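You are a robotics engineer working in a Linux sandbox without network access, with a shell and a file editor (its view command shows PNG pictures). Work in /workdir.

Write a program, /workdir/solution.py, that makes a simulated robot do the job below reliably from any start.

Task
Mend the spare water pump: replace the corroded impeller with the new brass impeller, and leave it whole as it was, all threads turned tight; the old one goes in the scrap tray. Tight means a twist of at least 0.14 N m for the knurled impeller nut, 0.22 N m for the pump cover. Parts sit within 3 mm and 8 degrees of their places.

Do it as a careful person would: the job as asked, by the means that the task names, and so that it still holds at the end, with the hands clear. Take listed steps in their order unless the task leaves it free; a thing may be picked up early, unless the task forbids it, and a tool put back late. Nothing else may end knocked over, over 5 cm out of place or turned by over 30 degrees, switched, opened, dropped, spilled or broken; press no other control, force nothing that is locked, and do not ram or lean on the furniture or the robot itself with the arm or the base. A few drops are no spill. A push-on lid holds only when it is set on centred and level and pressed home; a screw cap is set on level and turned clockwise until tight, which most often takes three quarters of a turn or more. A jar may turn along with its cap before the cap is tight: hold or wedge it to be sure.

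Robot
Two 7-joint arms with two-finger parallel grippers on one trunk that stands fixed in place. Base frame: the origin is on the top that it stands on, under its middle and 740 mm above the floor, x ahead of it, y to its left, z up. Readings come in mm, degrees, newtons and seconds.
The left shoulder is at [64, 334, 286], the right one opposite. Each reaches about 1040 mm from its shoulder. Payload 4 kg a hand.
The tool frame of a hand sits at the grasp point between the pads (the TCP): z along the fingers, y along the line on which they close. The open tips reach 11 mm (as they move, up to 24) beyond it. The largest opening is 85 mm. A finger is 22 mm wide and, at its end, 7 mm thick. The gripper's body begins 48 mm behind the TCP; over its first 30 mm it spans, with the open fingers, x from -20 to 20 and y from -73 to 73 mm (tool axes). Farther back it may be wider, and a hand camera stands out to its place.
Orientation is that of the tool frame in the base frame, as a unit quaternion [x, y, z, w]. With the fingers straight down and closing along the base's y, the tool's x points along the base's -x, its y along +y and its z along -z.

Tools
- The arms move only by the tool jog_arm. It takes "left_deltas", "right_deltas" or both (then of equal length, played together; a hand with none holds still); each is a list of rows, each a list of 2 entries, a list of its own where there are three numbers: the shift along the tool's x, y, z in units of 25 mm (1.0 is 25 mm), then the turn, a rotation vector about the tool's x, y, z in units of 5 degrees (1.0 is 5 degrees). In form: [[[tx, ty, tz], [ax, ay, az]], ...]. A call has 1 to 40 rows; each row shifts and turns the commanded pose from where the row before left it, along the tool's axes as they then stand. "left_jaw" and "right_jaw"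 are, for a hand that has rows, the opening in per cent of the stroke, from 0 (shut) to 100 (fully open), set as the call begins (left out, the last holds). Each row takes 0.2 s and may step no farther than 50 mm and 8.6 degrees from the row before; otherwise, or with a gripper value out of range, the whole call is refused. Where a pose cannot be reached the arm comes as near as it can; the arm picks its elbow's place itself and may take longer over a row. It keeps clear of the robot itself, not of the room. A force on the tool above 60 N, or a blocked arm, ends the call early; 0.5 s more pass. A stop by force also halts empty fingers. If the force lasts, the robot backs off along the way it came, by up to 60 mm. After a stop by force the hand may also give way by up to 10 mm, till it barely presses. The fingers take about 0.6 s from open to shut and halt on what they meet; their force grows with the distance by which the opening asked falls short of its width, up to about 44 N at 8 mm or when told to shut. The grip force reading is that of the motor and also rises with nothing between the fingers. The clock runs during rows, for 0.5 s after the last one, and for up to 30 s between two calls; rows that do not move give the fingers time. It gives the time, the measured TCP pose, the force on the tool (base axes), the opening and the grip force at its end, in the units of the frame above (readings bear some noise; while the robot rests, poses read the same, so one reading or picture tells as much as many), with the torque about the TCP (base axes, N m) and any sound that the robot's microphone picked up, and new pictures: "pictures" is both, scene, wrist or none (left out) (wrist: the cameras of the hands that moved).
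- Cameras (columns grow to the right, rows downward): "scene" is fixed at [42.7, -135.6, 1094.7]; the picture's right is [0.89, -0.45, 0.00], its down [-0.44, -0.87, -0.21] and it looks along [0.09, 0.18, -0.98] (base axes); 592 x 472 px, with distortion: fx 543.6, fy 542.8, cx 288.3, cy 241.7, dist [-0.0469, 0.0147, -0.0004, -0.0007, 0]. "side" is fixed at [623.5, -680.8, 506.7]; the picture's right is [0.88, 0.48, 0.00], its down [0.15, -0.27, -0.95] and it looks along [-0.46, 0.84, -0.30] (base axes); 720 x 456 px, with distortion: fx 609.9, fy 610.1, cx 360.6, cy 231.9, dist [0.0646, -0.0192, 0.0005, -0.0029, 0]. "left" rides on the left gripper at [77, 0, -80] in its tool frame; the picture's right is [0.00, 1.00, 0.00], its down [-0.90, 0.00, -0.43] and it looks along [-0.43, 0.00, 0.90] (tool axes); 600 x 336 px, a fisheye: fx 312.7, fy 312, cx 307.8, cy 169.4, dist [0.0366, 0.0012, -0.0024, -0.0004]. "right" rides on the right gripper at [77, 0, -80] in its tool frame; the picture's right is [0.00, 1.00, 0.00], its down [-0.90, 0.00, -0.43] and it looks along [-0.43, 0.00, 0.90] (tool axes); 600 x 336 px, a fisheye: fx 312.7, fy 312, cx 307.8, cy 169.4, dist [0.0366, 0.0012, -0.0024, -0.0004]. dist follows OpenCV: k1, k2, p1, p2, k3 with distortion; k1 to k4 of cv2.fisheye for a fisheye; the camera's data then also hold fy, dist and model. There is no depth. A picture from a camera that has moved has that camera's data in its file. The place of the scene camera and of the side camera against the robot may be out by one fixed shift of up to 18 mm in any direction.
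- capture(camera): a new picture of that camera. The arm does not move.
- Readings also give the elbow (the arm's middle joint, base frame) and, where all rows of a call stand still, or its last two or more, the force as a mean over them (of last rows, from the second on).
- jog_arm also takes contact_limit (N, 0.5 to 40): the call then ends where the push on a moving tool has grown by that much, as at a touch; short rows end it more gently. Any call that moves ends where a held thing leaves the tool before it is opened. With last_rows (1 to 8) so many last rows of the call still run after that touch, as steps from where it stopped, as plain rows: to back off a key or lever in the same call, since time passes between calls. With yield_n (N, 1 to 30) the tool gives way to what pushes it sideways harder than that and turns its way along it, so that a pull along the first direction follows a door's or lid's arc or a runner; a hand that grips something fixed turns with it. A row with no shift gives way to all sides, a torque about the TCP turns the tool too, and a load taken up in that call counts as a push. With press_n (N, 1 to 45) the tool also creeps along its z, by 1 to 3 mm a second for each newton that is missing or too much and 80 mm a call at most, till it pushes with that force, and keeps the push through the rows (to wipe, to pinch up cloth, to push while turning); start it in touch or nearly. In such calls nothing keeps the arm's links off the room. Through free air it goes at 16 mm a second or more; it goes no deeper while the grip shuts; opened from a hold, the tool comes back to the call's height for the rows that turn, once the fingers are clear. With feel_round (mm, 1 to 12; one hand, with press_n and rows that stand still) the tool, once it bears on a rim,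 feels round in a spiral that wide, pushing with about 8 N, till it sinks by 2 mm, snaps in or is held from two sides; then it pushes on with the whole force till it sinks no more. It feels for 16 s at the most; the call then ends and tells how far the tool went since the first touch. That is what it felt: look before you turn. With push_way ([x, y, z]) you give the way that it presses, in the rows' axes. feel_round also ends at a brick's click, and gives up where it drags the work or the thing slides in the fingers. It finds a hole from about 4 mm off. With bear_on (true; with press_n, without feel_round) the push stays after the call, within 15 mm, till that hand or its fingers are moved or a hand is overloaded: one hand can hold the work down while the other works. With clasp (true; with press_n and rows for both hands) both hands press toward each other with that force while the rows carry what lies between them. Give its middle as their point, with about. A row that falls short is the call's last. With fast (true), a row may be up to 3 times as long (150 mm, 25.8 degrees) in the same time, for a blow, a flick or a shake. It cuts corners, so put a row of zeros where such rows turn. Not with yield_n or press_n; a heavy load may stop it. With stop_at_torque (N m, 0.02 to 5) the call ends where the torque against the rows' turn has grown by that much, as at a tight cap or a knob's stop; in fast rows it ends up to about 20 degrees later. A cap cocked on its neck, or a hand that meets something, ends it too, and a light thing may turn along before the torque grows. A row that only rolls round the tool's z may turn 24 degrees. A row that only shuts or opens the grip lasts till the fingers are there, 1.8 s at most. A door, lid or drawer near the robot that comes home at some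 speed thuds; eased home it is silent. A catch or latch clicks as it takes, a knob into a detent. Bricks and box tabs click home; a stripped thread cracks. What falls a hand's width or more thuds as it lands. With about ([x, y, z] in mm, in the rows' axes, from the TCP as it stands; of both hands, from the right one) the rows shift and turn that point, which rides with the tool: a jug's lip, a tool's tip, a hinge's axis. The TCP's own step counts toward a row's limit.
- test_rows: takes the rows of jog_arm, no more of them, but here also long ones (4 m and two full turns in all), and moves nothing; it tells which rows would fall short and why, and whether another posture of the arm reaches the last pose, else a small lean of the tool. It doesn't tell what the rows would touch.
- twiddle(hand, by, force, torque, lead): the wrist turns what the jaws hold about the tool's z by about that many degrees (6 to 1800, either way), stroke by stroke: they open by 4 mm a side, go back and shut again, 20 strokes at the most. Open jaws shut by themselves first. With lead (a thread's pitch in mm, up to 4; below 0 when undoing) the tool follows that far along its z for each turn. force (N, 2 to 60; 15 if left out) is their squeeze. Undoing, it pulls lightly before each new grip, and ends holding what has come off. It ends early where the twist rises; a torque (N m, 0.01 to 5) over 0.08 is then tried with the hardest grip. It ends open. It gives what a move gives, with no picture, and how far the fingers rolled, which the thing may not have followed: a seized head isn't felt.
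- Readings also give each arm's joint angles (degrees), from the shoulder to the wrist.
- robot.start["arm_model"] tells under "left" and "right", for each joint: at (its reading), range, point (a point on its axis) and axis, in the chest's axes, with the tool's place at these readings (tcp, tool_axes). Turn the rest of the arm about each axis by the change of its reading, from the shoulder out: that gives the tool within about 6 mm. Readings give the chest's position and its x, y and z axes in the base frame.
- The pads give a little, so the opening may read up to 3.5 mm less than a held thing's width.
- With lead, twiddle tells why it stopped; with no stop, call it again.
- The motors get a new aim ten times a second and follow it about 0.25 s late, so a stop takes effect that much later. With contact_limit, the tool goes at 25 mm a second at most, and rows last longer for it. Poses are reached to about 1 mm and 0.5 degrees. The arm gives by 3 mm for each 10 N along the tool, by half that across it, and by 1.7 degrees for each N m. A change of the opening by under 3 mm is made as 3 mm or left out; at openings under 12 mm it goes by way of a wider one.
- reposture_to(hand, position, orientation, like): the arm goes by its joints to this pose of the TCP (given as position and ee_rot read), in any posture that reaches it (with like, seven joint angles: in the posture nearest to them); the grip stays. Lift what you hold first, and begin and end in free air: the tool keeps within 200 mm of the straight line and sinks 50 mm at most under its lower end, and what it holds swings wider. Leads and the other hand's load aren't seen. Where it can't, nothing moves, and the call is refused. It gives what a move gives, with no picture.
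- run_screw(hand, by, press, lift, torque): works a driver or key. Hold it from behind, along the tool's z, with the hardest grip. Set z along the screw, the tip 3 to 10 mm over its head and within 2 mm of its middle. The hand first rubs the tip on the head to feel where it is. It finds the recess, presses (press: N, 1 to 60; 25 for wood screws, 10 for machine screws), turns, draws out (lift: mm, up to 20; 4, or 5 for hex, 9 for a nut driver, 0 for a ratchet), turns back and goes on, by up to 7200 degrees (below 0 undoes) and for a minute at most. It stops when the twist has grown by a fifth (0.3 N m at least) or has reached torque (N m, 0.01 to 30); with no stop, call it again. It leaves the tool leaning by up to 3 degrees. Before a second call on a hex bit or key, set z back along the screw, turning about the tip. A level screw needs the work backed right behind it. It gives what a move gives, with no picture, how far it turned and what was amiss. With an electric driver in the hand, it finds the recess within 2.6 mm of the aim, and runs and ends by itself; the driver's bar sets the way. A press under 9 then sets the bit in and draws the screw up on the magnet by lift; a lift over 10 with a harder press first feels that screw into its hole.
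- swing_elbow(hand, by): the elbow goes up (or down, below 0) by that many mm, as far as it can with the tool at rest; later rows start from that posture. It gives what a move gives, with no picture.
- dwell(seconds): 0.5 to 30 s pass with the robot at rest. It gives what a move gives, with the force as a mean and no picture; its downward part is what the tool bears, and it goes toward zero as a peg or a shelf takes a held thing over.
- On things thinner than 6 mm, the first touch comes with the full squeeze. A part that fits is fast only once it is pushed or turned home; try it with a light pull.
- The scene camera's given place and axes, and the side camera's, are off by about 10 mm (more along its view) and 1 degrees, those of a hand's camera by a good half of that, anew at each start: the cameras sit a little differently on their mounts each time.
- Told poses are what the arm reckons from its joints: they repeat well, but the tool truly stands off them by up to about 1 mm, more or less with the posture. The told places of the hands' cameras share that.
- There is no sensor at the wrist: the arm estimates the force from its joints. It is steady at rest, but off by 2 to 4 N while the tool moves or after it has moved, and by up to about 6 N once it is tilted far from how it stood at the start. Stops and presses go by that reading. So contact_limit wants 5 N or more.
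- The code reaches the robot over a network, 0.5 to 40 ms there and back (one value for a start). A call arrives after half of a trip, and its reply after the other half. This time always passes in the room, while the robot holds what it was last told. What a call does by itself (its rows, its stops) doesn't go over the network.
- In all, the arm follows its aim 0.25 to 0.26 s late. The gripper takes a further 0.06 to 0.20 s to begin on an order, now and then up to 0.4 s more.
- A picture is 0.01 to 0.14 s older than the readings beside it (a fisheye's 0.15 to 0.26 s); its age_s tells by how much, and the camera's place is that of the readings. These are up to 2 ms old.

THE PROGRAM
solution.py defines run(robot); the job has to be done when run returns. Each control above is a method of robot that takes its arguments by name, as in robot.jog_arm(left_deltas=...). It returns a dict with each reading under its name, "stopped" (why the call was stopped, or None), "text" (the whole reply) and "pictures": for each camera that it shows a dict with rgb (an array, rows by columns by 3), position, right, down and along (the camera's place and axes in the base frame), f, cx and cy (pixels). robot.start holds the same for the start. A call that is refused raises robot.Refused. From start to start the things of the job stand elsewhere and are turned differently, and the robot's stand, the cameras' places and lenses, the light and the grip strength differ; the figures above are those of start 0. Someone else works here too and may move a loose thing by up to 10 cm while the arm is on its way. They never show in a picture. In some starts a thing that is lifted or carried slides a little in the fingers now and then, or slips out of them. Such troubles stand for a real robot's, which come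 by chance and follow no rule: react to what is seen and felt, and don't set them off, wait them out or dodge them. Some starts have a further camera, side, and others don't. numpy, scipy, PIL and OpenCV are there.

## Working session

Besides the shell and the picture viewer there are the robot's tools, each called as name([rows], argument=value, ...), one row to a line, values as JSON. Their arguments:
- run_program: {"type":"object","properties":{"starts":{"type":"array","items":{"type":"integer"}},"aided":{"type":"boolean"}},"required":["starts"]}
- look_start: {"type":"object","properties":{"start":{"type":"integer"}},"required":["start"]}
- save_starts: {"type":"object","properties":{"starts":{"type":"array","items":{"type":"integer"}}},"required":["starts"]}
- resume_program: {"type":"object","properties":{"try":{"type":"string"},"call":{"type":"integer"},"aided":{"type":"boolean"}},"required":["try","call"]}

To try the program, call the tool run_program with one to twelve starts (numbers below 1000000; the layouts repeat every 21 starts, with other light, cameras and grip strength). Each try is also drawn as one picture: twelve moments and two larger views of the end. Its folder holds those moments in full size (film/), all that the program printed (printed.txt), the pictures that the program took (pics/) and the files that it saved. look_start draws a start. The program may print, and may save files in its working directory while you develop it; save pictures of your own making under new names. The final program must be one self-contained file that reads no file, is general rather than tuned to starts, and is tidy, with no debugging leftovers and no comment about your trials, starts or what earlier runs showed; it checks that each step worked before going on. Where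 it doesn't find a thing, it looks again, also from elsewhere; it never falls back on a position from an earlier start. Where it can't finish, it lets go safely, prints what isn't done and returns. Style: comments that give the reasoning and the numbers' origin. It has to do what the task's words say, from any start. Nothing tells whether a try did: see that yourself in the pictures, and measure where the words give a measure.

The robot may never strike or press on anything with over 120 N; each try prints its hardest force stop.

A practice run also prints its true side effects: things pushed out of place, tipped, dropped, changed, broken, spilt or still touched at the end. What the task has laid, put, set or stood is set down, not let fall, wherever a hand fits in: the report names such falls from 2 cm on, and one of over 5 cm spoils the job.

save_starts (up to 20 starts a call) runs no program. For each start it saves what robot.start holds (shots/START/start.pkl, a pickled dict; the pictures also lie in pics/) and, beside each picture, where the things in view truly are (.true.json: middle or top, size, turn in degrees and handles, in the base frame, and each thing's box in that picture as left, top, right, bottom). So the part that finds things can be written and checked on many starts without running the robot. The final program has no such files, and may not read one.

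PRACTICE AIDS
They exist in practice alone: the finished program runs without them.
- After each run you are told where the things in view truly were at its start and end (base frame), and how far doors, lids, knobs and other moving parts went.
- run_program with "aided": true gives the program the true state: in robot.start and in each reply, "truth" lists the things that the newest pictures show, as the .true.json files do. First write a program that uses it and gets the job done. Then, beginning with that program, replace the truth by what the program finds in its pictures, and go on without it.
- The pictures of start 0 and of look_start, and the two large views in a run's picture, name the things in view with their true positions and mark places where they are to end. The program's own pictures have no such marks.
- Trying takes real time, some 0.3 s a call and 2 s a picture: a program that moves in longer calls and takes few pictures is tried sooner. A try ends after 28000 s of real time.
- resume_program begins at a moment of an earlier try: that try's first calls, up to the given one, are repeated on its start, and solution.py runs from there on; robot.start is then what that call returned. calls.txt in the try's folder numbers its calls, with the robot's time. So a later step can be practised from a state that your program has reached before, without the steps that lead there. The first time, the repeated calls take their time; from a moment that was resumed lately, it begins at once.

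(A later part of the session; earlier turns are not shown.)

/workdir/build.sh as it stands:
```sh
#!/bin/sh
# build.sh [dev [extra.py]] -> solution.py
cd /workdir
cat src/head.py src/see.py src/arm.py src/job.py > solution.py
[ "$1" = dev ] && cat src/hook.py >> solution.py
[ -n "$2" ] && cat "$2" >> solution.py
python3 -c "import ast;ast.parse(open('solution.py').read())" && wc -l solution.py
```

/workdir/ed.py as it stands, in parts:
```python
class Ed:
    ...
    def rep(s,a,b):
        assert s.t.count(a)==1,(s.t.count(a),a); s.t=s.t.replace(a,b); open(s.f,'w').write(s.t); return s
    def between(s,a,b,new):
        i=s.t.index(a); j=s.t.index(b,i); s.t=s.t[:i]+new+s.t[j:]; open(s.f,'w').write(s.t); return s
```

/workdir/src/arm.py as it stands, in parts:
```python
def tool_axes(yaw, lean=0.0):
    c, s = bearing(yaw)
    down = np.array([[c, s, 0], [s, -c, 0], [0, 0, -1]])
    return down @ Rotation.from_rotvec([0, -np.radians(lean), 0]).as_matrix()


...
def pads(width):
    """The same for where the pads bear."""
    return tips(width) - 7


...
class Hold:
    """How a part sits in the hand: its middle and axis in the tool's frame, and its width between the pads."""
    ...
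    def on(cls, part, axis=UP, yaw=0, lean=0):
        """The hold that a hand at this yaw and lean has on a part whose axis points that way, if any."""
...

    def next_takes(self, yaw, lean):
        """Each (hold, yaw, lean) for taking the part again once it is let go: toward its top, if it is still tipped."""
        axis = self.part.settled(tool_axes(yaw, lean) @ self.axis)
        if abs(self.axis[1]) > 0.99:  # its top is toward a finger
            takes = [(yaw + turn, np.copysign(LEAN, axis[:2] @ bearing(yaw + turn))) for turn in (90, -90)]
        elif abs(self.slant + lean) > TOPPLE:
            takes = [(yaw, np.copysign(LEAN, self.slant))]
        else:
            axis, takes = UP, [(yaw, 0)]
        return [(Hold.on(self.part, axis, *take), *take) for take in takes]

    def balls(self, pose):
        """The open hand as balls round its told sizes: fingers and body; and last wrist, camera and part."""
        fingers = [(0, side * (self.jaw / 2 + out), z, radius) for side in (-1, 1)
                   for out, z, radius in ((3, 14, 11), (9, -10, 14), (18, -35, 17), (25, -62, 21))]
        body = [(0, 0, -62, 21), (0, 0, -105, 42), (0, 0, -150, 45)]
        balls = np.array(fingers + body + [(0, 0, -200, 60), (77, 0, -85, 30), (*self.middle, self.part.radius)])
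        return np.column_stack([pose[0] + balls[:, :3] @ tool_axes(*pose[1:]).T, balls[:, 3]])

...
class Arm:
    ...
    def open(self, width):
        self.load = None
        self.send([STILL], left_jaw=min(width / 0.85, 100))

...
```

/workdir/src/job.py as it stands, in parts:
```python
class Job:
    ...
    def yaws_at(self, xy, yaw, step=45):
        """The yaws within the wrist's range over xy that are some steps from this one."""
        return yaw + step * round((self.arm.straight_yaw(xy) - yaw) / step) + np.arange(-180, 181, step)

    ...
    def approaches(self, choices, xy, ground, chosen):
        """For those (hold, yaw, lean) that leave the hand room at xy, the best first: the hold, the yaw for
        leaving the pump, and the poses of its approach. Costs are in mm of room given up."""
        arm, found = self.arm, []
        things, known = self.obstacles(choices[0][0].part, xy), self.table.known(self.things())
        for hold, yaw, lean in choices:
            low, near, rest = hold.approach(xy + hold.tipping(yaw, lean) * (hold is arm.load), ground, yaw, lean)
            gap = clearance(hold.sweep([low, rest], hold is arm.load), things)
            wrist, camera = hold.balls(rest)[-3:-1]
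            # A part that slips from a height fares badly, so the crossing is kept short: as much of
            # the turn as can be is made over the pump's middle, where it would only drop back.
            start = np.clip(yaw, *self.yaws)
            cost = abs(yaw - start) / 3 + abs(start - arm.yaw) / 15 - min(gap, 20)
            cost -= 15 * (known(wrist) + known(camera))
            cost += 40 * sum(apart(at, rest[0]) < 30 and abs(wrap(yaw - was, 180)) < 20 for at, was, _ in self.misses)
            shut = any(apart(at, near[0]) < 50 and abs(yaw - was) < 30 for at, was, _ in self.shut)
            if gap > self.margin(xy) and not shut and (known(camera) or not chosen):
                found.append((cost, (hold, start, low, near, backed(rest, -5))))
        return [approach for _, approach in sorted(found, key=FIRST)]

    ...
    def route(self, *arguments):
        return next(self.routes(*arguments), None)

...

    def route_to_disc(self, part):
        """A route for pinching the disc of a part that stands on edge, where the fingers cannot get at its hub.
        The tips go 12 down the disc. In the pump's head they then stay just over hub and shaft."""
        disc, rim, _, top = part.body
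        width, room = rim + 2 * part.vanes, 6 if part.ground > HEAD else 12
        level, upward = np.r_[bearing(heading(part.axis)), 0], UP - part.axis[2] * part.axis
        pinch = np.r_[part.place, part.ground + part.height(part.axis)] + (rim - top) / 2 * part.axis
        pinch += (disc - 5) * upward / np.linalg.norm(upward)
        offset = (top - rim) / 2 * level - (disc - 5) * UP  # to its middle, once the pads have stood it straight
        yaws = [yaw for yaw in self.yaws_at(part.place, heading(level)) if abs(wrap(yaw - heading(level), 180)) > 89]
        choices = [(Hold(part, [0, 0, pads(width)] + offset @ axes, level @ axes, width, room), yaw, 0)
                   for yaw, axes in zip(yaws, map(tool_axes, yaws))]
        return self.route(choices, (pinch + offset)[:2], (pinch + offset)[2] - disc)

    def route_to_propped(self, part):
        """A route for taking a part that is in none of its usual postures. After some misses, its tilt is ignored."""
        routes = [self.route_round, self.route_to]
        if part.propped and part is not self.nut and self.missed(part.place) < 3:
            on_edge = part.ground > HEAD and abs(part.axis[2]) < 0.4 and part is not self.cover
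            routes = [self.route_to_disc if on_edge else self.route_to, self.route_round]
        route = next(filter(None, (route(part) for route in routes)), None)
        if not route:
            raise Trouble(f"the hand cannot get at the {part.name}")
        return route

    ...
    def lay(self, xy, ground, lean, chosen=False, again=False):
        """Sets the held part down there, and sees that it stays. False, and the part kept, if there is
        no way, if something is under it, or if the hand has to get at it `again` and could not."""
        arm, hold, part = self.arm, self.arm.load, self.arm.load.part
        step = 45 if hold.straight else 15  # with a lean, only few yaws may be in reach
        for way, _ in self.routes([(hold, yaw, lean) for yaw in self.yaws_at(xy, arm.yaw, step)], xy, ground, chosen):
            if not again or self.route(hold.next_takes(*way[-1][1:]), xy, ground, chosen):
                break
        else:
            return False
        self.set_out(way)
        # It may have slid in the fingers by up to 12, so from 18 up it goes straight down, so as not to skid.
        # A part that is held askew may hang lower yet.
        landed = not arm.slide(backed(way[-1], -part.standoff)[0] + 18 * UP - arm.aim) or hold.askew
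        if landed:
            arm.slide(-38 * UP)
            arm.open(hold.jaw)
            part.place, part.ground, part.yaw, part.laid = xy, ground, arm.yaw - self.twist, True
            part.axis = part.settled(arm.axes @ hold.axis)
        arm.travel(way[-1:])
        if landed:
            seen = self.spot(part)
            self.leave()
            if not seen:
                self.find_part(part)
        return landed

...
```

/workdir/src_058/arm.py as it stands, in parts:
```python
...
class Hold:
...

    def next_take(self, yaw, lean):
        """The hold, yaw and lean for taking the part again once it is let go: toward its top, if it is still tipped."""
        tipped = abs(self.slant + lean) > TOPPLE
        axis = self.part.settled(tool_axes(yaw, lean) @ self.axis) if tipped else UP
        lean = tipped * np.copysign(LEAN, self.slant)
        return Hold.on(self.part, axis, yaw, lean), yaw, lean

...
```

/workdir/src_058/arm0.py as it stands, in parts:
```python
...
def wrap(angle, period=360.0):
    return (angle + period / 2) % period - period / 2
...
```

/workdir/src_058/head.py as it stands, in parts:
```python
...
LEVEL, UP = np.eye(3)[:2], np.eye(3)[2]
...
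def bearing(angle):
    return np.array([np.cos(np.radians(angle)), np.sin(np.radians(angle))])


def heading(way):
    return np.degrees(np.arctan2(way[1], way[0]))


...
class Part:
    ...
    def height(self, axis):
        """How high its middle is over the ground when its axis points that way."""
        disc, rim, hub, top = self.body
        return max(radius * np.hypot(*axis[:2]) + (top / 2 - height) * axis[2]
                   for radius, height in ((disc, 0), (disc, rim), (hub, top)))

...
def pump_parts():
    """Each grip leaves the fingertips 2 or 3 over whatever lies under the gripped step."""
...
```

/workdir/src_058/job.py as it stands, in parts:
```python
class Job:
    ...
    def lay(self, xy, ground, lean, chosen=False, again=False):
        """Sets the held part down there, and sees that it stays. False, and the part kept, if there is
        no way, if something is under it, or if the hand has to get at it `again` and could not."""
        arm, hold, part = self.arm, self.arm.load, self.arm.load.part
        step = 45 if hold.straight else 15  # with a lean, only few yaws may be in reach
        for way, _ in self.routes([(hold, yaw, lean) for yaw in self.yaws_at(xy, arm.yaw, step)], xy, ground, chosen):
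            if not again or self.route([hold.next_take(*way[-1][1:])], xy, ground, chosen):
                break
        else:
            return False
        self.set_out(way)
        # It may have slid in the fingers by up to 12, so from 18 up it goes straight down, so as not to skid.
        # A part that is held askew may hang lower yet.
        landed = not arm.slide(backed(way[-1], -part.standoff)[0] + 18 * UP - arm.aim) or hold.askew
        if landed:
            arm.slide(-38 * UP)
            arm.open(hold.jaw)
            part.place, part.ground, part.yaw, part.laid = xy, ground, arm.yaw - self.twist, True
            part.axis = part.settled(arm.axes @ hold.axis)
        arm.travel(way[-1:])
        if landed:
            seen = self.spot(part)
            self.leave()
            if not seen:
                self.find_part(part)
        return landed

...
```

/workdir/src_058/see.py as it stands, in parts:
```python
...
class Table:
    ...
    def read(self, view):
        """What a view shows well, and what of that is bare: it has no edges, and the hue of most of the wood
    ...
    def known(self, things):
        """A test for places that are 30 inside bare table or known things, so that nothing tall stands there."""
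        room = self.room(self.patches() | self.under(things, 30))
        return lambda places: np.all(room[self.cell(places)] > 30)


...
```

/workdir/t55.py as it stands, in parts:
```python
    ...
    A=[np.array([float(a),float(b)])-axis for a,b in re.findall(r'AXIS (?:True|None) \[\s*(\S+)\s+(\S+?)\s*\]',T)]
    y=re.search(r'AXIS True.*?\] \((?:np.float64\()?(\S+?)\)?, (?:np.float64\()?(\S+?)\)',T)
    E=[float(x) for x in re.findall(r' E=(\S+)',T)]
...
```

```bash
cd /workdir && awk '/^>> lay_aside/{f=1} f' runs/060_start300/log.txt | grep -vE "LOOK|LAY .* False|ROUTE .* None" | sed -E 's/np.float64//g; s/ +/ /g; s/J=\[.*E=/E=/; s/d=\[[^]]*\]//; s/Tz=\S+//' | cut -c1-170 | awk '{ if ($0 ~ /TRUE/) {if ($0!=last) print; last=$0} else print}' | grep -vE "yaw=(-15|30|75) lean=0 .* w=8[45]" | head -110
```

```text
>> lay_aside:pump cover t=228
 ROUTE [190.1 -40. ] slant 88 (-88, 54.7, 4, (array([236.5, 0.5, 94.7]), (-138.0), (-38.0))) tests {'ok': 1}
 t=255.9 n=18 {} p=[ 20.3 -199.8 294. ]  yaw=-15 lean=0 F=[-0.5, -0.8, -1.1]  w=5.3 g=43.2 E=560.0 
 TRUE (array([ 9., -242., 254.]), -97.0, 179)
 t=262.6 n=15 {} p=[177.2 -52. 181.5]  yaw=-48 lean=0 F=[0.3, 0.3, 0.2]  w=5.3 g=42.9 E=678.9 
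 TRUE (array([145., -81., 141.]), -130.0, 179)
 t=266.0 n=14 {'contact_limit': 7} p=[177.4 -51.8 127.5]  yaw=-48 lean=0 F=[-0.1, -0.1, 1.2]  w=5.3 g=43.0 E=664.0 
 TRUE (array([145., -81., 87.]), -130.0, 179)
 t=268.5 n=10 {'contact_limit': 7} p=[177. -51.7 89.3]  yaw=-48 lean=0 F=[0.6, 0.2, -0.3]  w=5.3 g=43.0 E=649.9 
 TRUE (array([145., -81., 49.]), -130.0, 179)
 t=269.8 n=1 {'left_jaw': 51.76470588235294} p=[177.9 -51.9 89.5]  yaw=-48 lean=0 F=[0.1, 0.3, 1.1]  w=44.0 g=0.1 
 TRUE (array([152., -74., 31.]), -131.0, 173)
 t=270.9 n=2 {} p=[176.3 -51.9 181.8]  yaw=-48 lean=0 F=[1.1, 0.4, 0.1]  w=44.0 g=0.0 
 TRUE (array([153., -77., 29.]), -132.0, 180)
>>>> spot:pump cover t=271
 t=271.6 n=1 {} p=[176.4 -51.9 181.5]  yaw=-48 lean=0 F=[1.1, 0.4, 0.1]  w=44.0 g=0.1 
 FIT 0.54 (array([155.6, -74.5]), array([ 0., 0., -1.]), 0)
 PART True [155.6 -74.5] g0 tilt 180 yaw 42 False true (array([153., -77., 29.]), -132.0, 180) cpu 0.1
 t=274.7 n=9 {} p=[ 21.3 -199.9 292.3]  yaw=-15 lean=0 F=[0.9, 1.6, 1.3]  w=44.0 g=0.0 E=644.2 
 LAY (array([190.1, -40. ]), 0, 0) True tests {'ok': 3, 'joint': 1}
 = refit False
> refit:pump cover t=275
>> pick:pump cover t=275
 ROUTE [155.6 -74.5] slant 142 (142, 4, 4, (array([213. , -32. , 124.5]), (-3.0), 38)) tests {'ok': 1}
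 t=276.7 n=1 {'left_jaw': 21.176470588235293} p=[ 19.8 -200.4 292.5]  yaw=-15 lean=0 F=[0.9, 1.5, 1.1]  w=18.0 g=0.1 
 t=279.6 n=12 {} p=[214. -31.3 125.4]  yaw=-3 lean=38 F=[1.1, -0.9, 0.4]  w=18.0 g=0.2 E=595.1 
>>> spot:pump cover t=280
 t=280.3 n=1 {} p=[214.3 -31.3 125.8]  yaw=-3 lean=38 F=[0.8, -0.7, 0.2]  w=18.0 g=0.2 
 FIT 0.73 (array([149.1, -78.9]), array([ 0., 0., -1.]), 0)
 PART True [149.1 -78.9] g0 tilt 180 yaw 42 False true (array([153., -77., 29.]), -132.0, 180) cpu 0.1
 t=281.1 n=1 {} p=[206.9 -36. 125. ]  yaw=-3 lean=38 F=[1.0, -0.1, -0.5]  w=18.0 g=0.0 
 t=285.8 n=19 {'contact_limit': 7} p=[164. -33.9 68.8]  yaw=-3 lean=38 F=[0.7, -0.9, 0.9]  w=18.0 g=0.1 E=577.9 stopped in row 19 (left hand): the force on the tool chang
 TRUE (array([153., -77., 29.]), -131.0, 180)
 t=286.5 n=1 {'contact_limit': 7} p=[164. -33.9 68.6]  yaw=-3 lean=38 F=[2.3, 0.2, 5.1]  w=18.0 g=0.1 
 t=287.4 n=1 {'left_jaw': 0} p=[162.7 -33.3 68.8]  yaw=-3 lean=38 F=[0.8, 0.6, 4.3]  w=4.4 g=42.4 
 TRUE (array([153., -77., 29.]), -131.0, 179)
>> lay_aside:pump cover t=287
 ROUTE [190.1 -40. ] slant 88 (88, 54.7, 4, (array([130. , -53.7, 94.7]), (-168.0), (38.0))) tests {'ok': 1}
 t=293.8 n=21 {} p=[ 13.2 -181. 256.2]  yaw=-3 lean=0 F=[1.5, -0.1, -1.2]  w=4.4 g=42.0 E=648.9 
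 TRUE (array([ 29., -226., 220.]), -125.0, 142)
 t=299.7 n=27 {} p=[243.1 -74.5 133.8]  yaw=-168 lean=-16 F=[0.2, -0.2, -0.9]  w=4.4 g=42.5 E=628.1 
 TRUE (array([208., -37., 103.]), 77.0, 126)
 t=303.0 n=14 {'contact_limit': 7} p=[223.7 -78.7 83.6]  yaw=-168 lean=-16 F=[0.0, -0.3, -0.8]  w=4.4 g=42.5 E=606.9 
 TRUE (array([188., -41., 53.]), 77.0, 126)
 t=305.1 n=10 {'contact_limit': 7} p=[223.9 -79.9 62.4]  yaw=-168 lean=-16 F=[0.0, 0.2, -0.4]  w=4.4 g=42.6 E=595.0 stopped in row 8 (left hand): the force on the tool ch
 TRUE (array([188., -42., 33.]), 77.0, 126)
 t=306.2 n=5 {'contact_limit': 7} p=[224.3 -79.4 62.4]  yaw=-168 lean=-16 F=[-0.2, 0.4, -1.0]  w=4.4 g=41.6 stopped in row 3 (left hand): the force on the tool changed by
 TRUE (array([189., -42., 33.]), 77.0, 126)
 t=307.1 n=1 {'left_jaw': 21.176470588235293} p=[223.5 -78.7 62.4]  yaw=-168 lean=-16 F=[1.0, -0.4, 0.9]  w=18.0 g=0.1 
 TRUE (array([188., -42., 33.]), 76.0, 126)
 t=308.0 n=2 {} p=[243.2 -74.2 133.5]  yaw=-168 lean=-16 F=[0.3, -0.3, -0.9]  w=18.0 g=0.1 
 TRUE (array([182., -26., 33.]), 58.0, 126)
>>>> spot:pump cover t=308
 t=308.8 n=1 {} p=[242.8 -75.1 133.8]  yaw=-168 lean=-16 F=[0.5, -0.1, -0.8]  w=18.0 g=0.0 
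 TRUE (array([179., -21., 33.]), 45.0, 126)
 FIT 0.66 (array([179.3, -20.6]), array([-0.7, -0.5, -0.6]), 0)
 FIT 0.73 (array([179.3, -20.6]), array([-0.6, -0.5, -0.6]), 0)
 PART True [179.3 -20.6] g0 tilt 126 yaw -141 False true (array([179., -21., 33.]), 45.0, 126) cpu 0.1
 t=314.2 n=24 {} p=[ 13. -181.4 255.2]  yaw=-15 lean=0 F=[0.3, 0.4, 0.8]  w=18.0 g=0.2 E=649.1 
 LAY (array([190.1, -40. ]), 0, -16) True tests {'arm': 2, 'ok': 28, 'joint': 3}
 = refit False
> refit:pump cover t=314
>> pick:pump cover t=314
 ROUTE [179.3 -20.6] slant 146 (-146, 4, 4, (array([190.2, 46.8, 132. ]), (39.0), 20)) tests {'ok': 1}
 t=315.0 n=1 {'left_jaw': 21.176470588235293} p=[ 13. -181.4 255.5]  yaw=-15 lean=0 F=[0.5, 0.6, 0.6]  w=18.0 g=0.1 
 t=318.9 n=17 {} p=[189.5 47.9 130.9]  yaw=39 lean=20 F=[1.2, -1.0, 1.2]  w=18.0 g=0.1 E=684.0 
>>> spot:pump cover t=319
 t=319.6 n=1 {} p=[189.4 47.7 131. ]  yaw=39 lean=20 F=[1.0, -0.9, 0.8]  w=18.0 g=0.2 
 FIT 0.76 (array([179.3, -20.6]), array([-0.7, -0.5, -0.6]), 0)
 FIT 0.78 (array([179.3, -20.6]), array([-0.6, -0.5, -0.6]), 0)
 PART True [179.3 -20.6] g0 tilt 126 yaw -138 False true (array([179., -21., 33.]), 45.0, 126) cpu 0.1
 t=320.4 n=1 {} p=[185.9 47. 131. ]  yaw=42 lean=20 F=[1.8, -1.9, 0.2]  w=18.0 g=0.0 
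 t=322.0 n=19 {'contact_limit': 7} p=[183.1 44.7 119.6]  yaw=42 lean=20 F=[0.3, -0.4, -1.6]  w=18.0 g=0.1 E=681.9 stopped in row 5 (left hand): the force on the tool chan
 t=323.3 n=15 {'contact_limit': 7} p=[181.1 42.6 113. ]  yaw=42 lean=20 F=[0.6, -0.9, -0.9]  w=18.0 g=0.0 E=679.1 stopped in row 4 (left hand): the force on the tool chan
 t=324.7 n=14 {'contact_limit': 7} p=[179.1 41.2 106.4]  yaw=42 lean=20 F=[0.5, -0.8, 0.4]  w=18.0 g=0.2 E=676.0 stopped in row 4 (left hand): the force on the tool chang
 t=326.3 n=12 {'contact_limit': 7} p=[176.4 37.7 94.1]  yaw=42 lean=20 F=[-0.3, -0.1, -0.5]  w=18.0 g=0.2 E=670.9 stopped in row 6 (left hand): the force on the tool chan
 t=327.4 n=9 {'contact_limit': 7} p=[176.3 37.1 92.8]  yaw=42 lean=20 F=[-0.1, -1.4, -1.0]  w=18.0 g=0.2 E=669.9 stopped in row 3 (left hand): the force on the tool chang
 t=328.1 n=1 {} p=[176. 38.8 94.6]  yaw=42 lean=20 F=[-0.1, -1.1, -1.3]  w=18.0 g=0.1 
 t=329.2 n=1 {'left_jaw': 0} p=[176.2 38.6 94.6]  yaw=42 lean=20 F=[0.0, -0.6, -1.8]  w=0.0 g=35.9 
 !! pick Slip('the fingers missed the pump cover')
 !! refit Slip('the fingers missed the pump cover')
 t=330.1 n=1 {'left_jaw': 16.47058823529412} p=[176.2 38.6 94.6]  yaw=42 lean=20 F=[0.1, -0.6, -1.7]  w=14.1 g=0.0 
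 t=333.2 n=12 {} p=[ 14.7 -181.3 260.1]  yaw=39 lean=0 F=[-0.1, 1.2, -0.2]  w=14.1 g=0.0 E=650.0 
> recover:pump cover t=333
 t=333.9 n=1 {} p=[ 21. -200.3 241.3]  yaw=39 lean=0 F=[-0.3, 1.1, 1.0]  w=14.1 g=0.2 
 t=335.2 n=1 {'left_jaw': 100.0} p=[ 21. -199.9 241. ]  yaw=39 lean=0 F=[-0.1, 0.9, 0.9]  w=84.7 g=0.0 
>> find_part:pump cover t=343
 t=350.8 n=8 {} p=[176.7 37.6 329.9]  yaw=60 lean=0 F=[0.4, 0.9, 0.1]  w=84.7 g=0.0 E=707.0 
 t=352.3 n=1 {} p=[177. 39. 329.4]  yaw=60 lean=0 F=[0.4, -0.2, 0.0]  w=84.7 g=0.0 
 t=358.9 n=12 {} p=[ 98.3 -79.9 329.3]  yaw=0 lean=0 F=[0.8, 0.9, 1.5]  w=84.7 g=0.1 E=694.0 
 t=359.6 n=1 {} p=[ 98. -80.4 329.4]  yaw=0 lean=0 F=[1.0, 0.8, 1.5]  w=84.7 g=0.1 
 PART None [177.9 -19.4] g0 tilt 126 yaw -141 False true (array([179., -21., 33.]), 45.0, 126) cpu 3.6
 PART None [177.9 -19.4] g0 tilt 126 yaw -141 False true (array([179., -21., 33.]), 45.0, 126) cpu 8.7
> refit:pump cover t=364
>> pick:pump cover t=364
 ROUTE [177.9 -19.4] slant 146 (146, 4, 4, (array([246.1, -22.8, 132. ]), (-141.0), -20)) tests {'ok': 1}
 t=366.1 n=1 {'left_jaw': 21.176470588235293} p=[ 21.4 -199.5 255.1]  yaw=75 lean=0 F=[0.0, -0.3, 1.6]  w=18.5 g=0.1 
 t=385.5 n=29 {'contact_limit': 12} p=[244.7 -22.6 130.6]  yaw=-141 lean=-20 F=[0.2, -0.4, 0.2]  w=18.5 g=0.1 E=636.1 
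>>> spot:pump cover t=386
 t=386.2 n=1 {} p=[244.9 -22.5 131. ]  yaw=-141 lean=-20 F=[0.2, -0.3, 0.3]  w=18.5 g=0.0 
 FIT 0.73 (array([180.1, -21.6]), array([-0.7, -0.5, -0.6]), 0)
 FIT 0.79 (array([177.9, -19.4]), array([-0.6, -0.5, -0.6]), 0)
 PART True [177.9 -19.4] g0 tilt 126 yaw -141 False true (array([179., -21., 33.]), 45.0, 126) cpu 0.1
 t=387.1 n=1 {} p=[245.7 -23.1 131.3]  yaw=-141 lean=-20 F=[-0.4, -0.3, -0.1]  w=18.5 g=0.1 
 t=391.4 n=19 {'contact_limit': 7} p=[226.5 -38.4 63.6]  yaw=-141 lean=-20 F=[1.2, 0.2, -0.2]  w=18.5 g=0.1 E=602.0 
 TRUE (array([181., -24., 32.]), 54.0, 125)
 t=392.3 n=1 {'left_jaw': 0} p=[225.9 -38. 63. ]  yaw=-141 lean=-20 F=[1.2, -0.3, -0.4]  w=5.9 g=43.9 
 TRUE (array([178., -20., 33.]), 54.0, 127)
>> lay_aside:pump cover t=392
 ROUTE [260.1 -50. ] slant 88 (88, 54.7, 4, (array([321.4, -55.5, 94.7]), (-6.0), (38.0))) tests {'ok': 1}
```

```bash
cd /workdir && awk '/^>> lay_aside:pump cover t=392/{f=1} f' runs/060_start300/log.txt | grep -vE "LOOK|LAY .* False|ROUTE .* None|FIT" | sed -E 's/np.float64//g; s/ +/ /g; s/J=\[.*E=/E=/; s/d=\[[^]]*\]//; s/Tz=\S+//; s/F=\[[^]]*\]//' | cut -c1-170 | awk '{ if ($0 ~ /TRUE/) {if ($0!=last) print; last=$0} else print}' | grep -vE "lean=0 .* w=8[45]" | head -62
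```

```text
>> lay_aside:pump cover t=392
 ROUTE [260.1 -50. ] slant 88 (88, 54.7, 4, (array([321.4, -55.5, 94.7]), (-6.0), (38.0))) tests {'ok': 1}
 t=393.8 n=4 {} p=[248.1 -20.6 141.2]  yaw=-141 lean=-20   w=5.9 g=43.7 
 TRUE (array([200., -2., 111.]), 54.0, 127)
 t=398.0 n=18 {} p=[214.5 1.2 131.7]  yaw=-6 lean=-20   w=5.9 g=44.1 E=655.0 
 TRUE (array([235., -46., 101.]), -171.0, 128)
 t=401.3 n=14 {'contact_limit': 7} p=[237.9 -2.1 81.2]  yaw=-6 lean=-20   w=5.9 g=43.7 E=632.1 
 TRUE (array([259., -49., 51.]), -171.0, 128)
 t=403.2 n=10 {'contact_limit': 7} p=[238.6 -1.1 62.4]  yaw=-6 lean=-20   w=5.9 g=44.2 E=623.0 stopped in row 7 (left hand): the force on the tool changed by as much as w
 TRUE (array([259., -49., 33.]), -170.0, 127)
 t=404.2 n=5 {'contact_limit': 7} p=[238.2 -2.5 62.1]  yaw=-6 lean=-20   w=5.9 g=44.1 stopped in row 2 (left hand): the force on the tool changed by as much as was asked;
 TRUE (array([259., -50., 33.]), -170.0, 127)
 t=405.3 n=1 {'left_jaw': 21.176470588235293} p=[238.2 -2.5 62.1]  yaw=-6 lean=-20   w=18.0 g=0.1 
 TRUE (array([258., -49., 32.]), -167.0, 125)
 t=406.4 n=2 {} p=[214.2 0.7 131.8]  yaw=-6 lean=-20   w=18.0 g=0.1 
>>>> spot:pump cover t=406
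 t=407.1 n=1 {} p=[214.3 0.8 131.7]  yaw=-6 lean=-20   w=18.0 g=0.1 
 PART True [257.9 -47.8] g0 tilt 126 yaw -9 False true (array([258., -49., 32.]), -167.0, 125) cpu 0.1
 t=415.3 n=37 {} p=[ 15.2 -182. 259.5]  yaw=-15 lean=0   w=18.0 g=0.1 E=650.2 
 LAY (array([260.1, -50. ]), 0, -20) True tests {'ok': 2}
 = refit False
> refit:pump cover t=415
>> pick:pump cover t=415
 ROUTE [257.9 -47.8] slant -88 (88, 54.7, 4, (array([318.8, -57.5, 94.7]), (-9.000000000000014), 38)) tests {'ok': 1}
 t=416.5 n=1 {'left_jaw': 80.82352941176471} p=[ 15.2 -181.8 259.5]  yaw=-15 lean=0   w=69.3 g=0.0 
 t=438.6 n=14 {'contact_limit': 12} p=[318.4 -57.5 93.9]  yaw=-9 lean=38   w=69.3 g=0.0 E=515.0 
>>> spot:pump cover t=439
 t=439.3 n=1 {} p=[318.4 -57.4 93.9]  yaw=-9 lean=38   w=69.3 g=0.1 
 PART True [262.3 -47.8] g0 tilt 126 yaw -9 False true (array([258., -49., 32.]), -167.0, 125) cpu 0.1
 t=440.1 n=1 {} p=[322.4 -57.2 93.8]  yaw=-9 lean=38   w=69.3 g=0.1 
 t=444.4 n=19 {'contact_limit': 7} p=[278. -50.5 37.1]  yaw=-9 lean=38   w=69.3 g=0.1 E=505.1 
 t=446.0 n=1 {'left_jaw': 0} p=[278.1 -50.7 37.5]  yaw=-9 lean=38   w=56.1 g=44.2 
 TRUE (array([258., -47., 32.]), -168.0, 125)
>> lay_aside:pump cover t=446
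 ROUTE [280.1 -50. ] slant 0 (0, 54.7, 4, (array([280.1, -50. , 121.5]), (-9.000000000000014), 0)) tests {'ok': 1}
 t=447.7 n=5 {} p=[341.8 -60.5 124.7]  yaw=-9 lean=38   w=56.1 g=44.6 
 TRUE (array([322., -57., 119.]), -168.0, 125)
 t=450.7 n=11 {} p=[274.6 -49. 129.7]  yaw=-9 lean=-38   w=56.1 g=44.6 E=623.0 
 TRUE (array([274., -49., 108.]), -27.0, 45)
 t=454.2 n=15 {'contact_limit': 7} p=[317.7 -56.2 90.2]  yaw=-9 lean=-38   w=56.1 g=44.5 E=587.9 
 TRUE (array([318., -56., 69.]), -27.0, 45)
 t=457.5 n=10 {'contact_limit': 7} p=[317.7 -56.1 74.6]  yaw=-9 lean=-38   w=56.1 g=43.8 E=594.8 stopped in row 7 (left hand): the force on the tool changed by as much as
 TRUE (array([318., -56., 53.]), -27.0, 46)
 t=458.6 n=6 {'contact_limit': 7} p=[317.8 -56.1 74.6]  yaw=-9 lean=-38   w=56.1 g=44.4 stopped in row 2 (left hand): the force on the tool changed by as much as was aske
 t=459.5 n=1 {'left_jaw': 80.82352941176471} p=[317.7 -56.2 74.7]  yaw=-9 lean=-38   w=68.9 g=0.0 
 TRUE (array([281., -45., 29.]), -72.0, 0)
 t=460.4 n=2 {} p=[273.7 -49. 130.2]  yaw=-9 lean=-38   w=68.9 g=0.0 
>>>> spot:pump cover t=460
 t=461.1 n=1 {} p=[273.6 -49. 130.1]  yaw=-9 lean=-38   w=68.9 g=0.1 
 PART True [280.8 -45.7] g0 tilt 0 yaw -9 False true (array([281., -45., 29.]), -72.0, 0) cpu 0.1
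 t=466.3 n=22 {} p=[ 20.6 -199.9 250. ]  yaw=-9 lean=0   w=68.9 g=0.0 E=633.0 
 LAY (array([280.1, -50. ]), 0, -38) True tests {'ok': 2}
 = refit False
> refit:pump cover t=466
>> pick:pump cover t=466
 ROUTE [280.8 -45.7] slant 0 (0, 54.7, 4, (array([280.8, -45.7, 121.5]), (-9.000000000000014), 0)) tests {'ok': 1}
 t=467.1 n=1 {'left_jaw': 80.82352941176471} p=[ 20.8 -199.5 249.9]  yaw=-9 lean=0   w=68.9 g=0.1 
 t=484.8 n=12 {'contact_limit': 12} p=[280.5 -45.1 121.5]  yaw=-9 lean=0   w=68.9 g=0.0 E=645.1 
>>> spot:pump cover t=485
 t=485.5 n=1 {} p=[280.6 -45. 121.6]  yaw=-9 lean=0   w=68.9 g=0.0 
 PART True [281.6 -45.2] g0 tilt 0 yaw -9 False true (array([281., -45., 29.]), -72.0, 0) cpu 0.1
 t=486.4 n=1 {} p=[280.7 -45. 121.7]  yaw=-9 lean=0   w=68.9 g=0.1 
```

```bash
cd /workdir && cat > /tmp/e.py <<'EOF'
import sys; sys.path.insert(0,'/workdir')
from ed import Ed
old=open('/workdir/src_058/arm.py').read()
a=Ed('arm')
a.between('    def next_takes(self','    def balls(self',old[old.index('    def next_take(self'):old.index('    def balls(self')])
e=Ed('job')
e.rep('self.route(hold.next_takes(*way[-1][1:]), xy, ground, chosen)','self.route([hold.next_take(*way[-1][1:])], xy, ground, chosen)')
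e.between('    def route_to_disc(self','    def route_to_propped(self','''    def route_to_disc(self, part):
        """A route for pinching the disc of a part that stands on edge, where the fingers cannot get at its hub.
        The tips go 12 down the disc: in the pump's head they then stay just over hub and shaft. The hold is
        that after the pinch, and the offset is from the pads to the part's middle."""
        (disc, rim, _, top), (height, aside, wall) = part.body, part.rim
        level, upward = np.r_[bearing(heading(part.axis)), 0], UP - part.axis[2] * part.axis
        pinch = np.r_[part.place, part.ground + part.height(part.axis)] + (rim - top) / 2 * part.axis
        pinch += (disc - 5) * upward / np.linalg.norm(upward)
        if aside:  # the cover is hollow, so it swings round until it hangs head down by its wall
            axis, offset, width, room = -UP, (height - top / 2) * UP - aside * level, wall, rim
        else:      # a disc, 8 thick with its vanes, is stood straight
            axis, offset, width, room = level, (top - rim) / 2 * level - (disc - 5) * UP, 8, 6
        yaws = [yaw for yaw in self.yaws_at(part.place, heading(level)) if abs(wrap(yaw - heading(level), 180)) > 89]
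        choices = [(Hold(part, [0, 0, pads(width)] + offset @ axes, axis @ axes, width, room), yaw, 0)
                   for yaw, axes in zip(yaws, map(tool_axes, yaws))]
        return self.route(choices, (pinch + offset)[:2], (pinch + offset)[2] - part.height(axis))

''')
e.rep('''            cost -= 15 * (known(wrist) + known(camera))
''','''            cost -= (15 + abs(lean)) * (known(wrist) + known(camera))  # a lean brings them out and down
''')
EOF
python3 /tmp/e.py; diff src_058/arm.py src/arm.py; awk 'length>120{print FILENAME": "FNR}' src/{head,see,arm,job}.py; python3 - <<'EOF'
exec(''.join(open(f'/workdir/src/{n}.py').read() for n in ('head','see','arm','job')))
c=pump_parts()[0]
for yaw in (-18,162,-198):
    ax=tool_axes(yaw); h=Hold(c,np.array([0,45.5,42]),-UP@ax,4,20); print(h.axis,h.slant,h.leans,h.askew,h.jaw,h.carry,[h.next_take(yaw,l)[0] and (h.next_take(yaw,l)[0].slant,h.next_take(yaw,l)[2]) for l in h.leans])
print(Hold.on(c,-UP).middle)
EOF
./build.sh dev x_r6.py
```

```text
199c199,200
<         """Rows for straight legs through these poses. A row may be 50 and 8.6 degrees long, a mere roll 24."""
---
>         """Rows for straight legs through these poses. A row may be 50 and 8.6 degrees long. A mere roll goes
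>         by 12 a row: any faster, and the wrist lags, so that the elbow swings out to help it."""
206c207
<             count = int(np.ceil(max(np.linalg.norm(shift) / step, angle / max(turn, 23 * roll)) - 1e-6))
---
>             count = int(np.ceil(max(np.linalg.norm(shift) / step, angle / max(turn, 12 * roll)) - 1e-6))
[0. 0. 1.] 180 [-38, -19, 0] False 44 257.0 [(88, np.float64(38.0)), (142, np.float64(38.0)), (142, np.float64(38.0))]
[0. 0. 1.] 180 [-38, -19, 0] False 44 257.0 [(88, np.float64(38.0)), (142, np.float64(38.0)), (142, np.float64(38.0))]
[0. 0. 1.] 180 [-38, -19, 0] False 44 257.0 [(88, np.float64(38.0)), (142, np.float64(38.0)), (142, np.float64(38.0))]
[ 0.         45.5        41.99864523]
1782 solution.py
```

resume_program(try="058_start300", call=203, aided=true)

```text
start 300: the program ran to its end; ended at 405 s after 541 calls; force stops 0; side effects: none; picture: runs/061_start300/film.png
truly, at the start (base frame, mm): new brass impeller middle [185.0, -283.0, 12.0], turned -2.0 degrees; pump cover middle [20.0, -200.0, 169.0], turned 0.0 degrees; scrap tray top [210.0, -180.0, 4.0], turned -90.0 degrees; feed auger middle [465.0, -324.0, 24.0], turned 0.0 degrees; leaflet middle [322.0, 116.0, 133.0], turned -8.0 degrees; yoke middle [386.0, -195.0, 19.0], turned 0.0 degrees
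truly, at the end (base frame, mm): new brass impeller middle [185.0, -283.0, 12.0], turned -2.0 degrees; diffuser ring middle [20.0, -200.0, 155.0], turned 0.0 degrees; pump cover middle [20.0, -200.0, 169.0], turned 94.0 degrees; scrap tray top [210.0, -180.0, 4.0], turned -90.0 degrees; scrap tray middle [210.0, -180.0, 11.0], turned 0.0 degrees; yoke middle [386.0, -195.0, 19.0], turned 0.0 degrees
The pump cover is tight: 1.23 N m.
{'reach': 385, 'look': 11}
```

```bash
cd /workdir; awk '/^> refit/{f=1} f' runs/061_start300/log.txt | grep -vE "LOOK|LAY .* False|ROUTE .* None|FIT" | sed -E 's/np.float64//g; s/ +/ /g; s/J=\[.*E=/E=/; s/d=\[[^]]*\]//; s/Tz=\S+//; s/F=\[[^]]*\]//' | cut -c1-150 | awk '{ if ($0 ~ /TRUE/) {if ($0!=last) print; last=$0} else print}' | grep -vE "lean=0 .* w=8[45]" | head -70
```

```text
> refit:pump cover t=212
>> pick:pump cover t=212
 ROUTE [-214.8 -303.4] slant 180 (180, 4, 5, (array([-200.7, -260.1, 168.3]), (-18.0), 0)) tests {'ok': 1}
>>> fish t=212
 t=214.8 n=1 {'left_jaw': 51.76470588235294} p=[ 19.9 -200. 241.5]  yaw=30 lean=0   w=44.4 g=0.1 
 TRUE (array([-203., -269., 33.]), -97.0, 126)
 t=218.9 n=14 {} p=[-200.3 -260.6 168.7]  yaw=-18 lean=0   w=44.4 g=0.0 E=490.1 
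 t=220.3 n=1 {} p=[-200. -260.5 167.6]  yaw=-18 lean=0   w=44.4 g=0.0 
 t=221.1 n=1 {} p=[-200.1 -260.5 167.6]  yaw=-18 lean=0   w=44.4 g=0.1 
 t=225.4 n=19 {'contact_limit': 7} p=[-199.7 -260.7 95.4]  yaw=-18 lean=0   w=44.4 g=0.1 E=462.0 
 t=226.6 n=1 {'left_jaw': 0} p=[-199.5 -260.2 95.2]  yaw=-18 lean=0   w=4.8 g=43.0 
 TRUE (array([-213., -302., 56.]), -100.0, 179)
 t=228.2 n=5 {'contact_limit': 14} p=[-199.6 -260.7 115.6]  yaw=-18 lean=0   w=4.8 g=43.1 
 TRUE (array([-213., -302., 76.]), -100.0, 179)
>> lay_aside:pump cover t=228
 ROUTE [190.1 -40. ] slant 88 (88, 54.7, 4, (array([130. , -53.7, 94.7]), (-168.0), (38.0))) tests {'ok': 1}
 t=239.9 n=18 {} p=[ 14.9 -184.1 258.6]  yaw=-15 lean=0   w=4.8 g=42.8 E=594.8 
 TRUE (array([ 3., -226., 219.]), -97.0, 179)
 t=247.7 n=27 {} p=[268.4 -69.7 129.1]  yaw=-168 lean=-38   w=4.8 g=42.8 E=414.0 
 TRUE (array([236., -32., 98.]), 109.0, 142)
 t=251.3 n=15 {'contact_limit': 7} p=[225.5 -78.8 89.1]  yaw=-168 lean=-38   w=4.8 g=42.7 E=401.2 
 TRUE (array([193., -41., 58.]), 109.0, 142)
 t=253.6 n=10 {'contact_limit': 7} p=[226.4 -79.9 65.3]  yaw=-168 lean=-38   w=4.8 g=42.8 E=382.0 stopped in row 9 (left hand): the force on the tool 
 TRUE (array([194., -42., 35.]), 109.0, 142)
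 t=254.6 n=5 {'contact_limit': 7} p=[226.1 -79.6 65.2]  yaw=-168 lean=-38   w=4.8 g=43.1 stopped in row 3 (left hand): the force on the tool changed b
 TRUE (array([194., -42., 35.]), 109.0, 141)
 t=255.9 n=1 {'left_jaw': 51.76470588235294} p=[225.8 -78.8 65.2]  yaw=-168 lean=-38   w=44.0 g=0.1 
 TRUE (array([194., -38., 34.]), 108.0, 139)
 t=257.0 n=2 {} p=[269.6 -69.6 126. ]  yaw=-168 lean=-38   w=44.0 g=0.1 
 TRUE (array([203., -35., 33.]), 107.0, 126)
>>>> spot:pump cover t=257
 t=257.7 n=1 {} p=[269.3 -69.6 125.6]  yaw=-168 lean=-38   w=44.0 g=0.0 
 PART True [200.9 -35.7] g0 tilt 126 yaw -162 False true (array([203., -35., 33.]), 107.0, 126) cpu 0.1
 t=263.1 n=24 {} p=[ 15.1 -184. 255.5]  yaw=-15 lean=0   w=44.0 g=0.0 E=641.0 
 LAY (array([190.1, -40. ]), 0, -38) True tests {'body': 1, 'ok': 8, 'arm': 1, 'joint': 5}
 = refit False
> refit:pump cover t=263
>> pick:pump cover t=263
 ROUTE [200.9 -35.7] slant 88 (-88, 54.7, 4, (array([142.3, -54.7, 94.7]), (17.99999999999997), -38)) tests {'ok': 1}
 t=264.3 n=1 {'left_jaw': 80.82352941176471} p=[ 15.2 -184. 255.2]  yaw=-15 lean=0   w=68.9 g=0.0 
 t=267.4 n=13 {} p=[143.2 -54.5 93.5]  yaw=18 lean=-38   w=68.9 g=0.0 E=597.1 
>>> spot:pump cover t=267
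 t=268.2 n=1 {} p=[143.1 -54.5 94.1]  yaw=18 lean=-38   w=68.9 g=0.0 
 PART True [205.2 -33.5] g0 tilt 126 yaw -162 False true (array([203., -35., 33.]), 107.0, 126) cpu 0.1
 t=269.0 n=1 {} p=[147.1 -52.1 93.8]  yaw=18 lean=-38   w=68.9 g=0.0 
 t=273.3 n=19 {'contact_limit': 7} p=[189.8 -38.4 37.7]  yaw=18 lean=-38   w=68.9 g=0.0 E=569.9 
 t=274.9 n=1 {'left_jaw': 0} p=[190. -38.4 37.8]  yaw=18 lean=-38   w=56.1 g=44.8 
 TRUE (array([203., -34., 33.]), 108.0, 126)
>> lay_aside:pump cover t=275
 ROUTE [190.1 -40. ] slant 0 (0, 54.7, 4, (array([190.1, -40. , 121.5]), (17.99999999999997), (-0.0))) tests {'ok': 1}
 t=276.7 n=5 {} p=[119.8 -61.5 124.6]  yaw=18 lean=-38   w=56.1 g=44.6 
 TRUE (array([132., -57., 119.]), 108.0, 126)
 t=279.4 n=11 {} p=[196. -37.9 130.3]  yaw=18 lean=38   w=55.7 g=44.3 E=595.9 
 TRUE (array([193., -39., 115.]), 110.0, 49)
 t=283.0 n=15 {'contact_limit': 7} p=[152.9 -51.6 89.8]  yaw=18 lean=38   w=55.7 g=44.3 E=577.0 
 TRUE (array([150., -53., 74.]), 110.0, 49)
 t=285.0 n=10 {'contact_limit': 7} p=[153.3 -52. 69.6]  yaw=18 lean=38   w=55.7 g=43.9 E=563.0 stopped in row 8 (left hand): the force on the tool cha
 TRUE (array([150., -53., 54.]), 110.0, 49)
 t=286.0 n=5 {'contact_limit': 7} p=[153.7 -51.8 69.5]  yaw=18 lean=38   w=55.7 g=44.6 stopped in row 2 (left hand): the force on the tool changed by 
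 TRUE (array([151., -53., 54.]), 110.0, 49)
 t=287.1 n=1 {'left_jaw': 80.82352941176471} p=[153.8 -51.8 69.5]  yaw=18 lean=38   w=69.3 g=0.2 
 TRUE (array([180., -39., 29.]), 101.0, 0)
 t=288.2 n=2 {} p=[195.8 -38.2 130. ]  yaw=18 lean=38   w=69.3 g=0.0 
>>>> spot:pump cover t=288
 t=288.9 n=1 {} p=[195.5 -38.3 129.7]  yaw=18 lean=38   w=69.3 g=0.2 
 PART True [179.7 -39. ] g0 tilt 0 yaw -162 False true (array([180., -39., 29.]), 101.0, 0) cpu 0.1
 t=293.4 n=19 {} p=[ 20.4 -200.2 247. ]  yaw=18 lean=0   w=69.3 g=0.0 E=635.1 
 LAY (array([190.1, -40. ]), 0, 38) True tests {'ok': 2}
 = refit False
> refit:pump cover t=293
```

```bash
cd /workdir && ./build.sh dev && cp -r src src_062
```

```text
1755 solution.py
```

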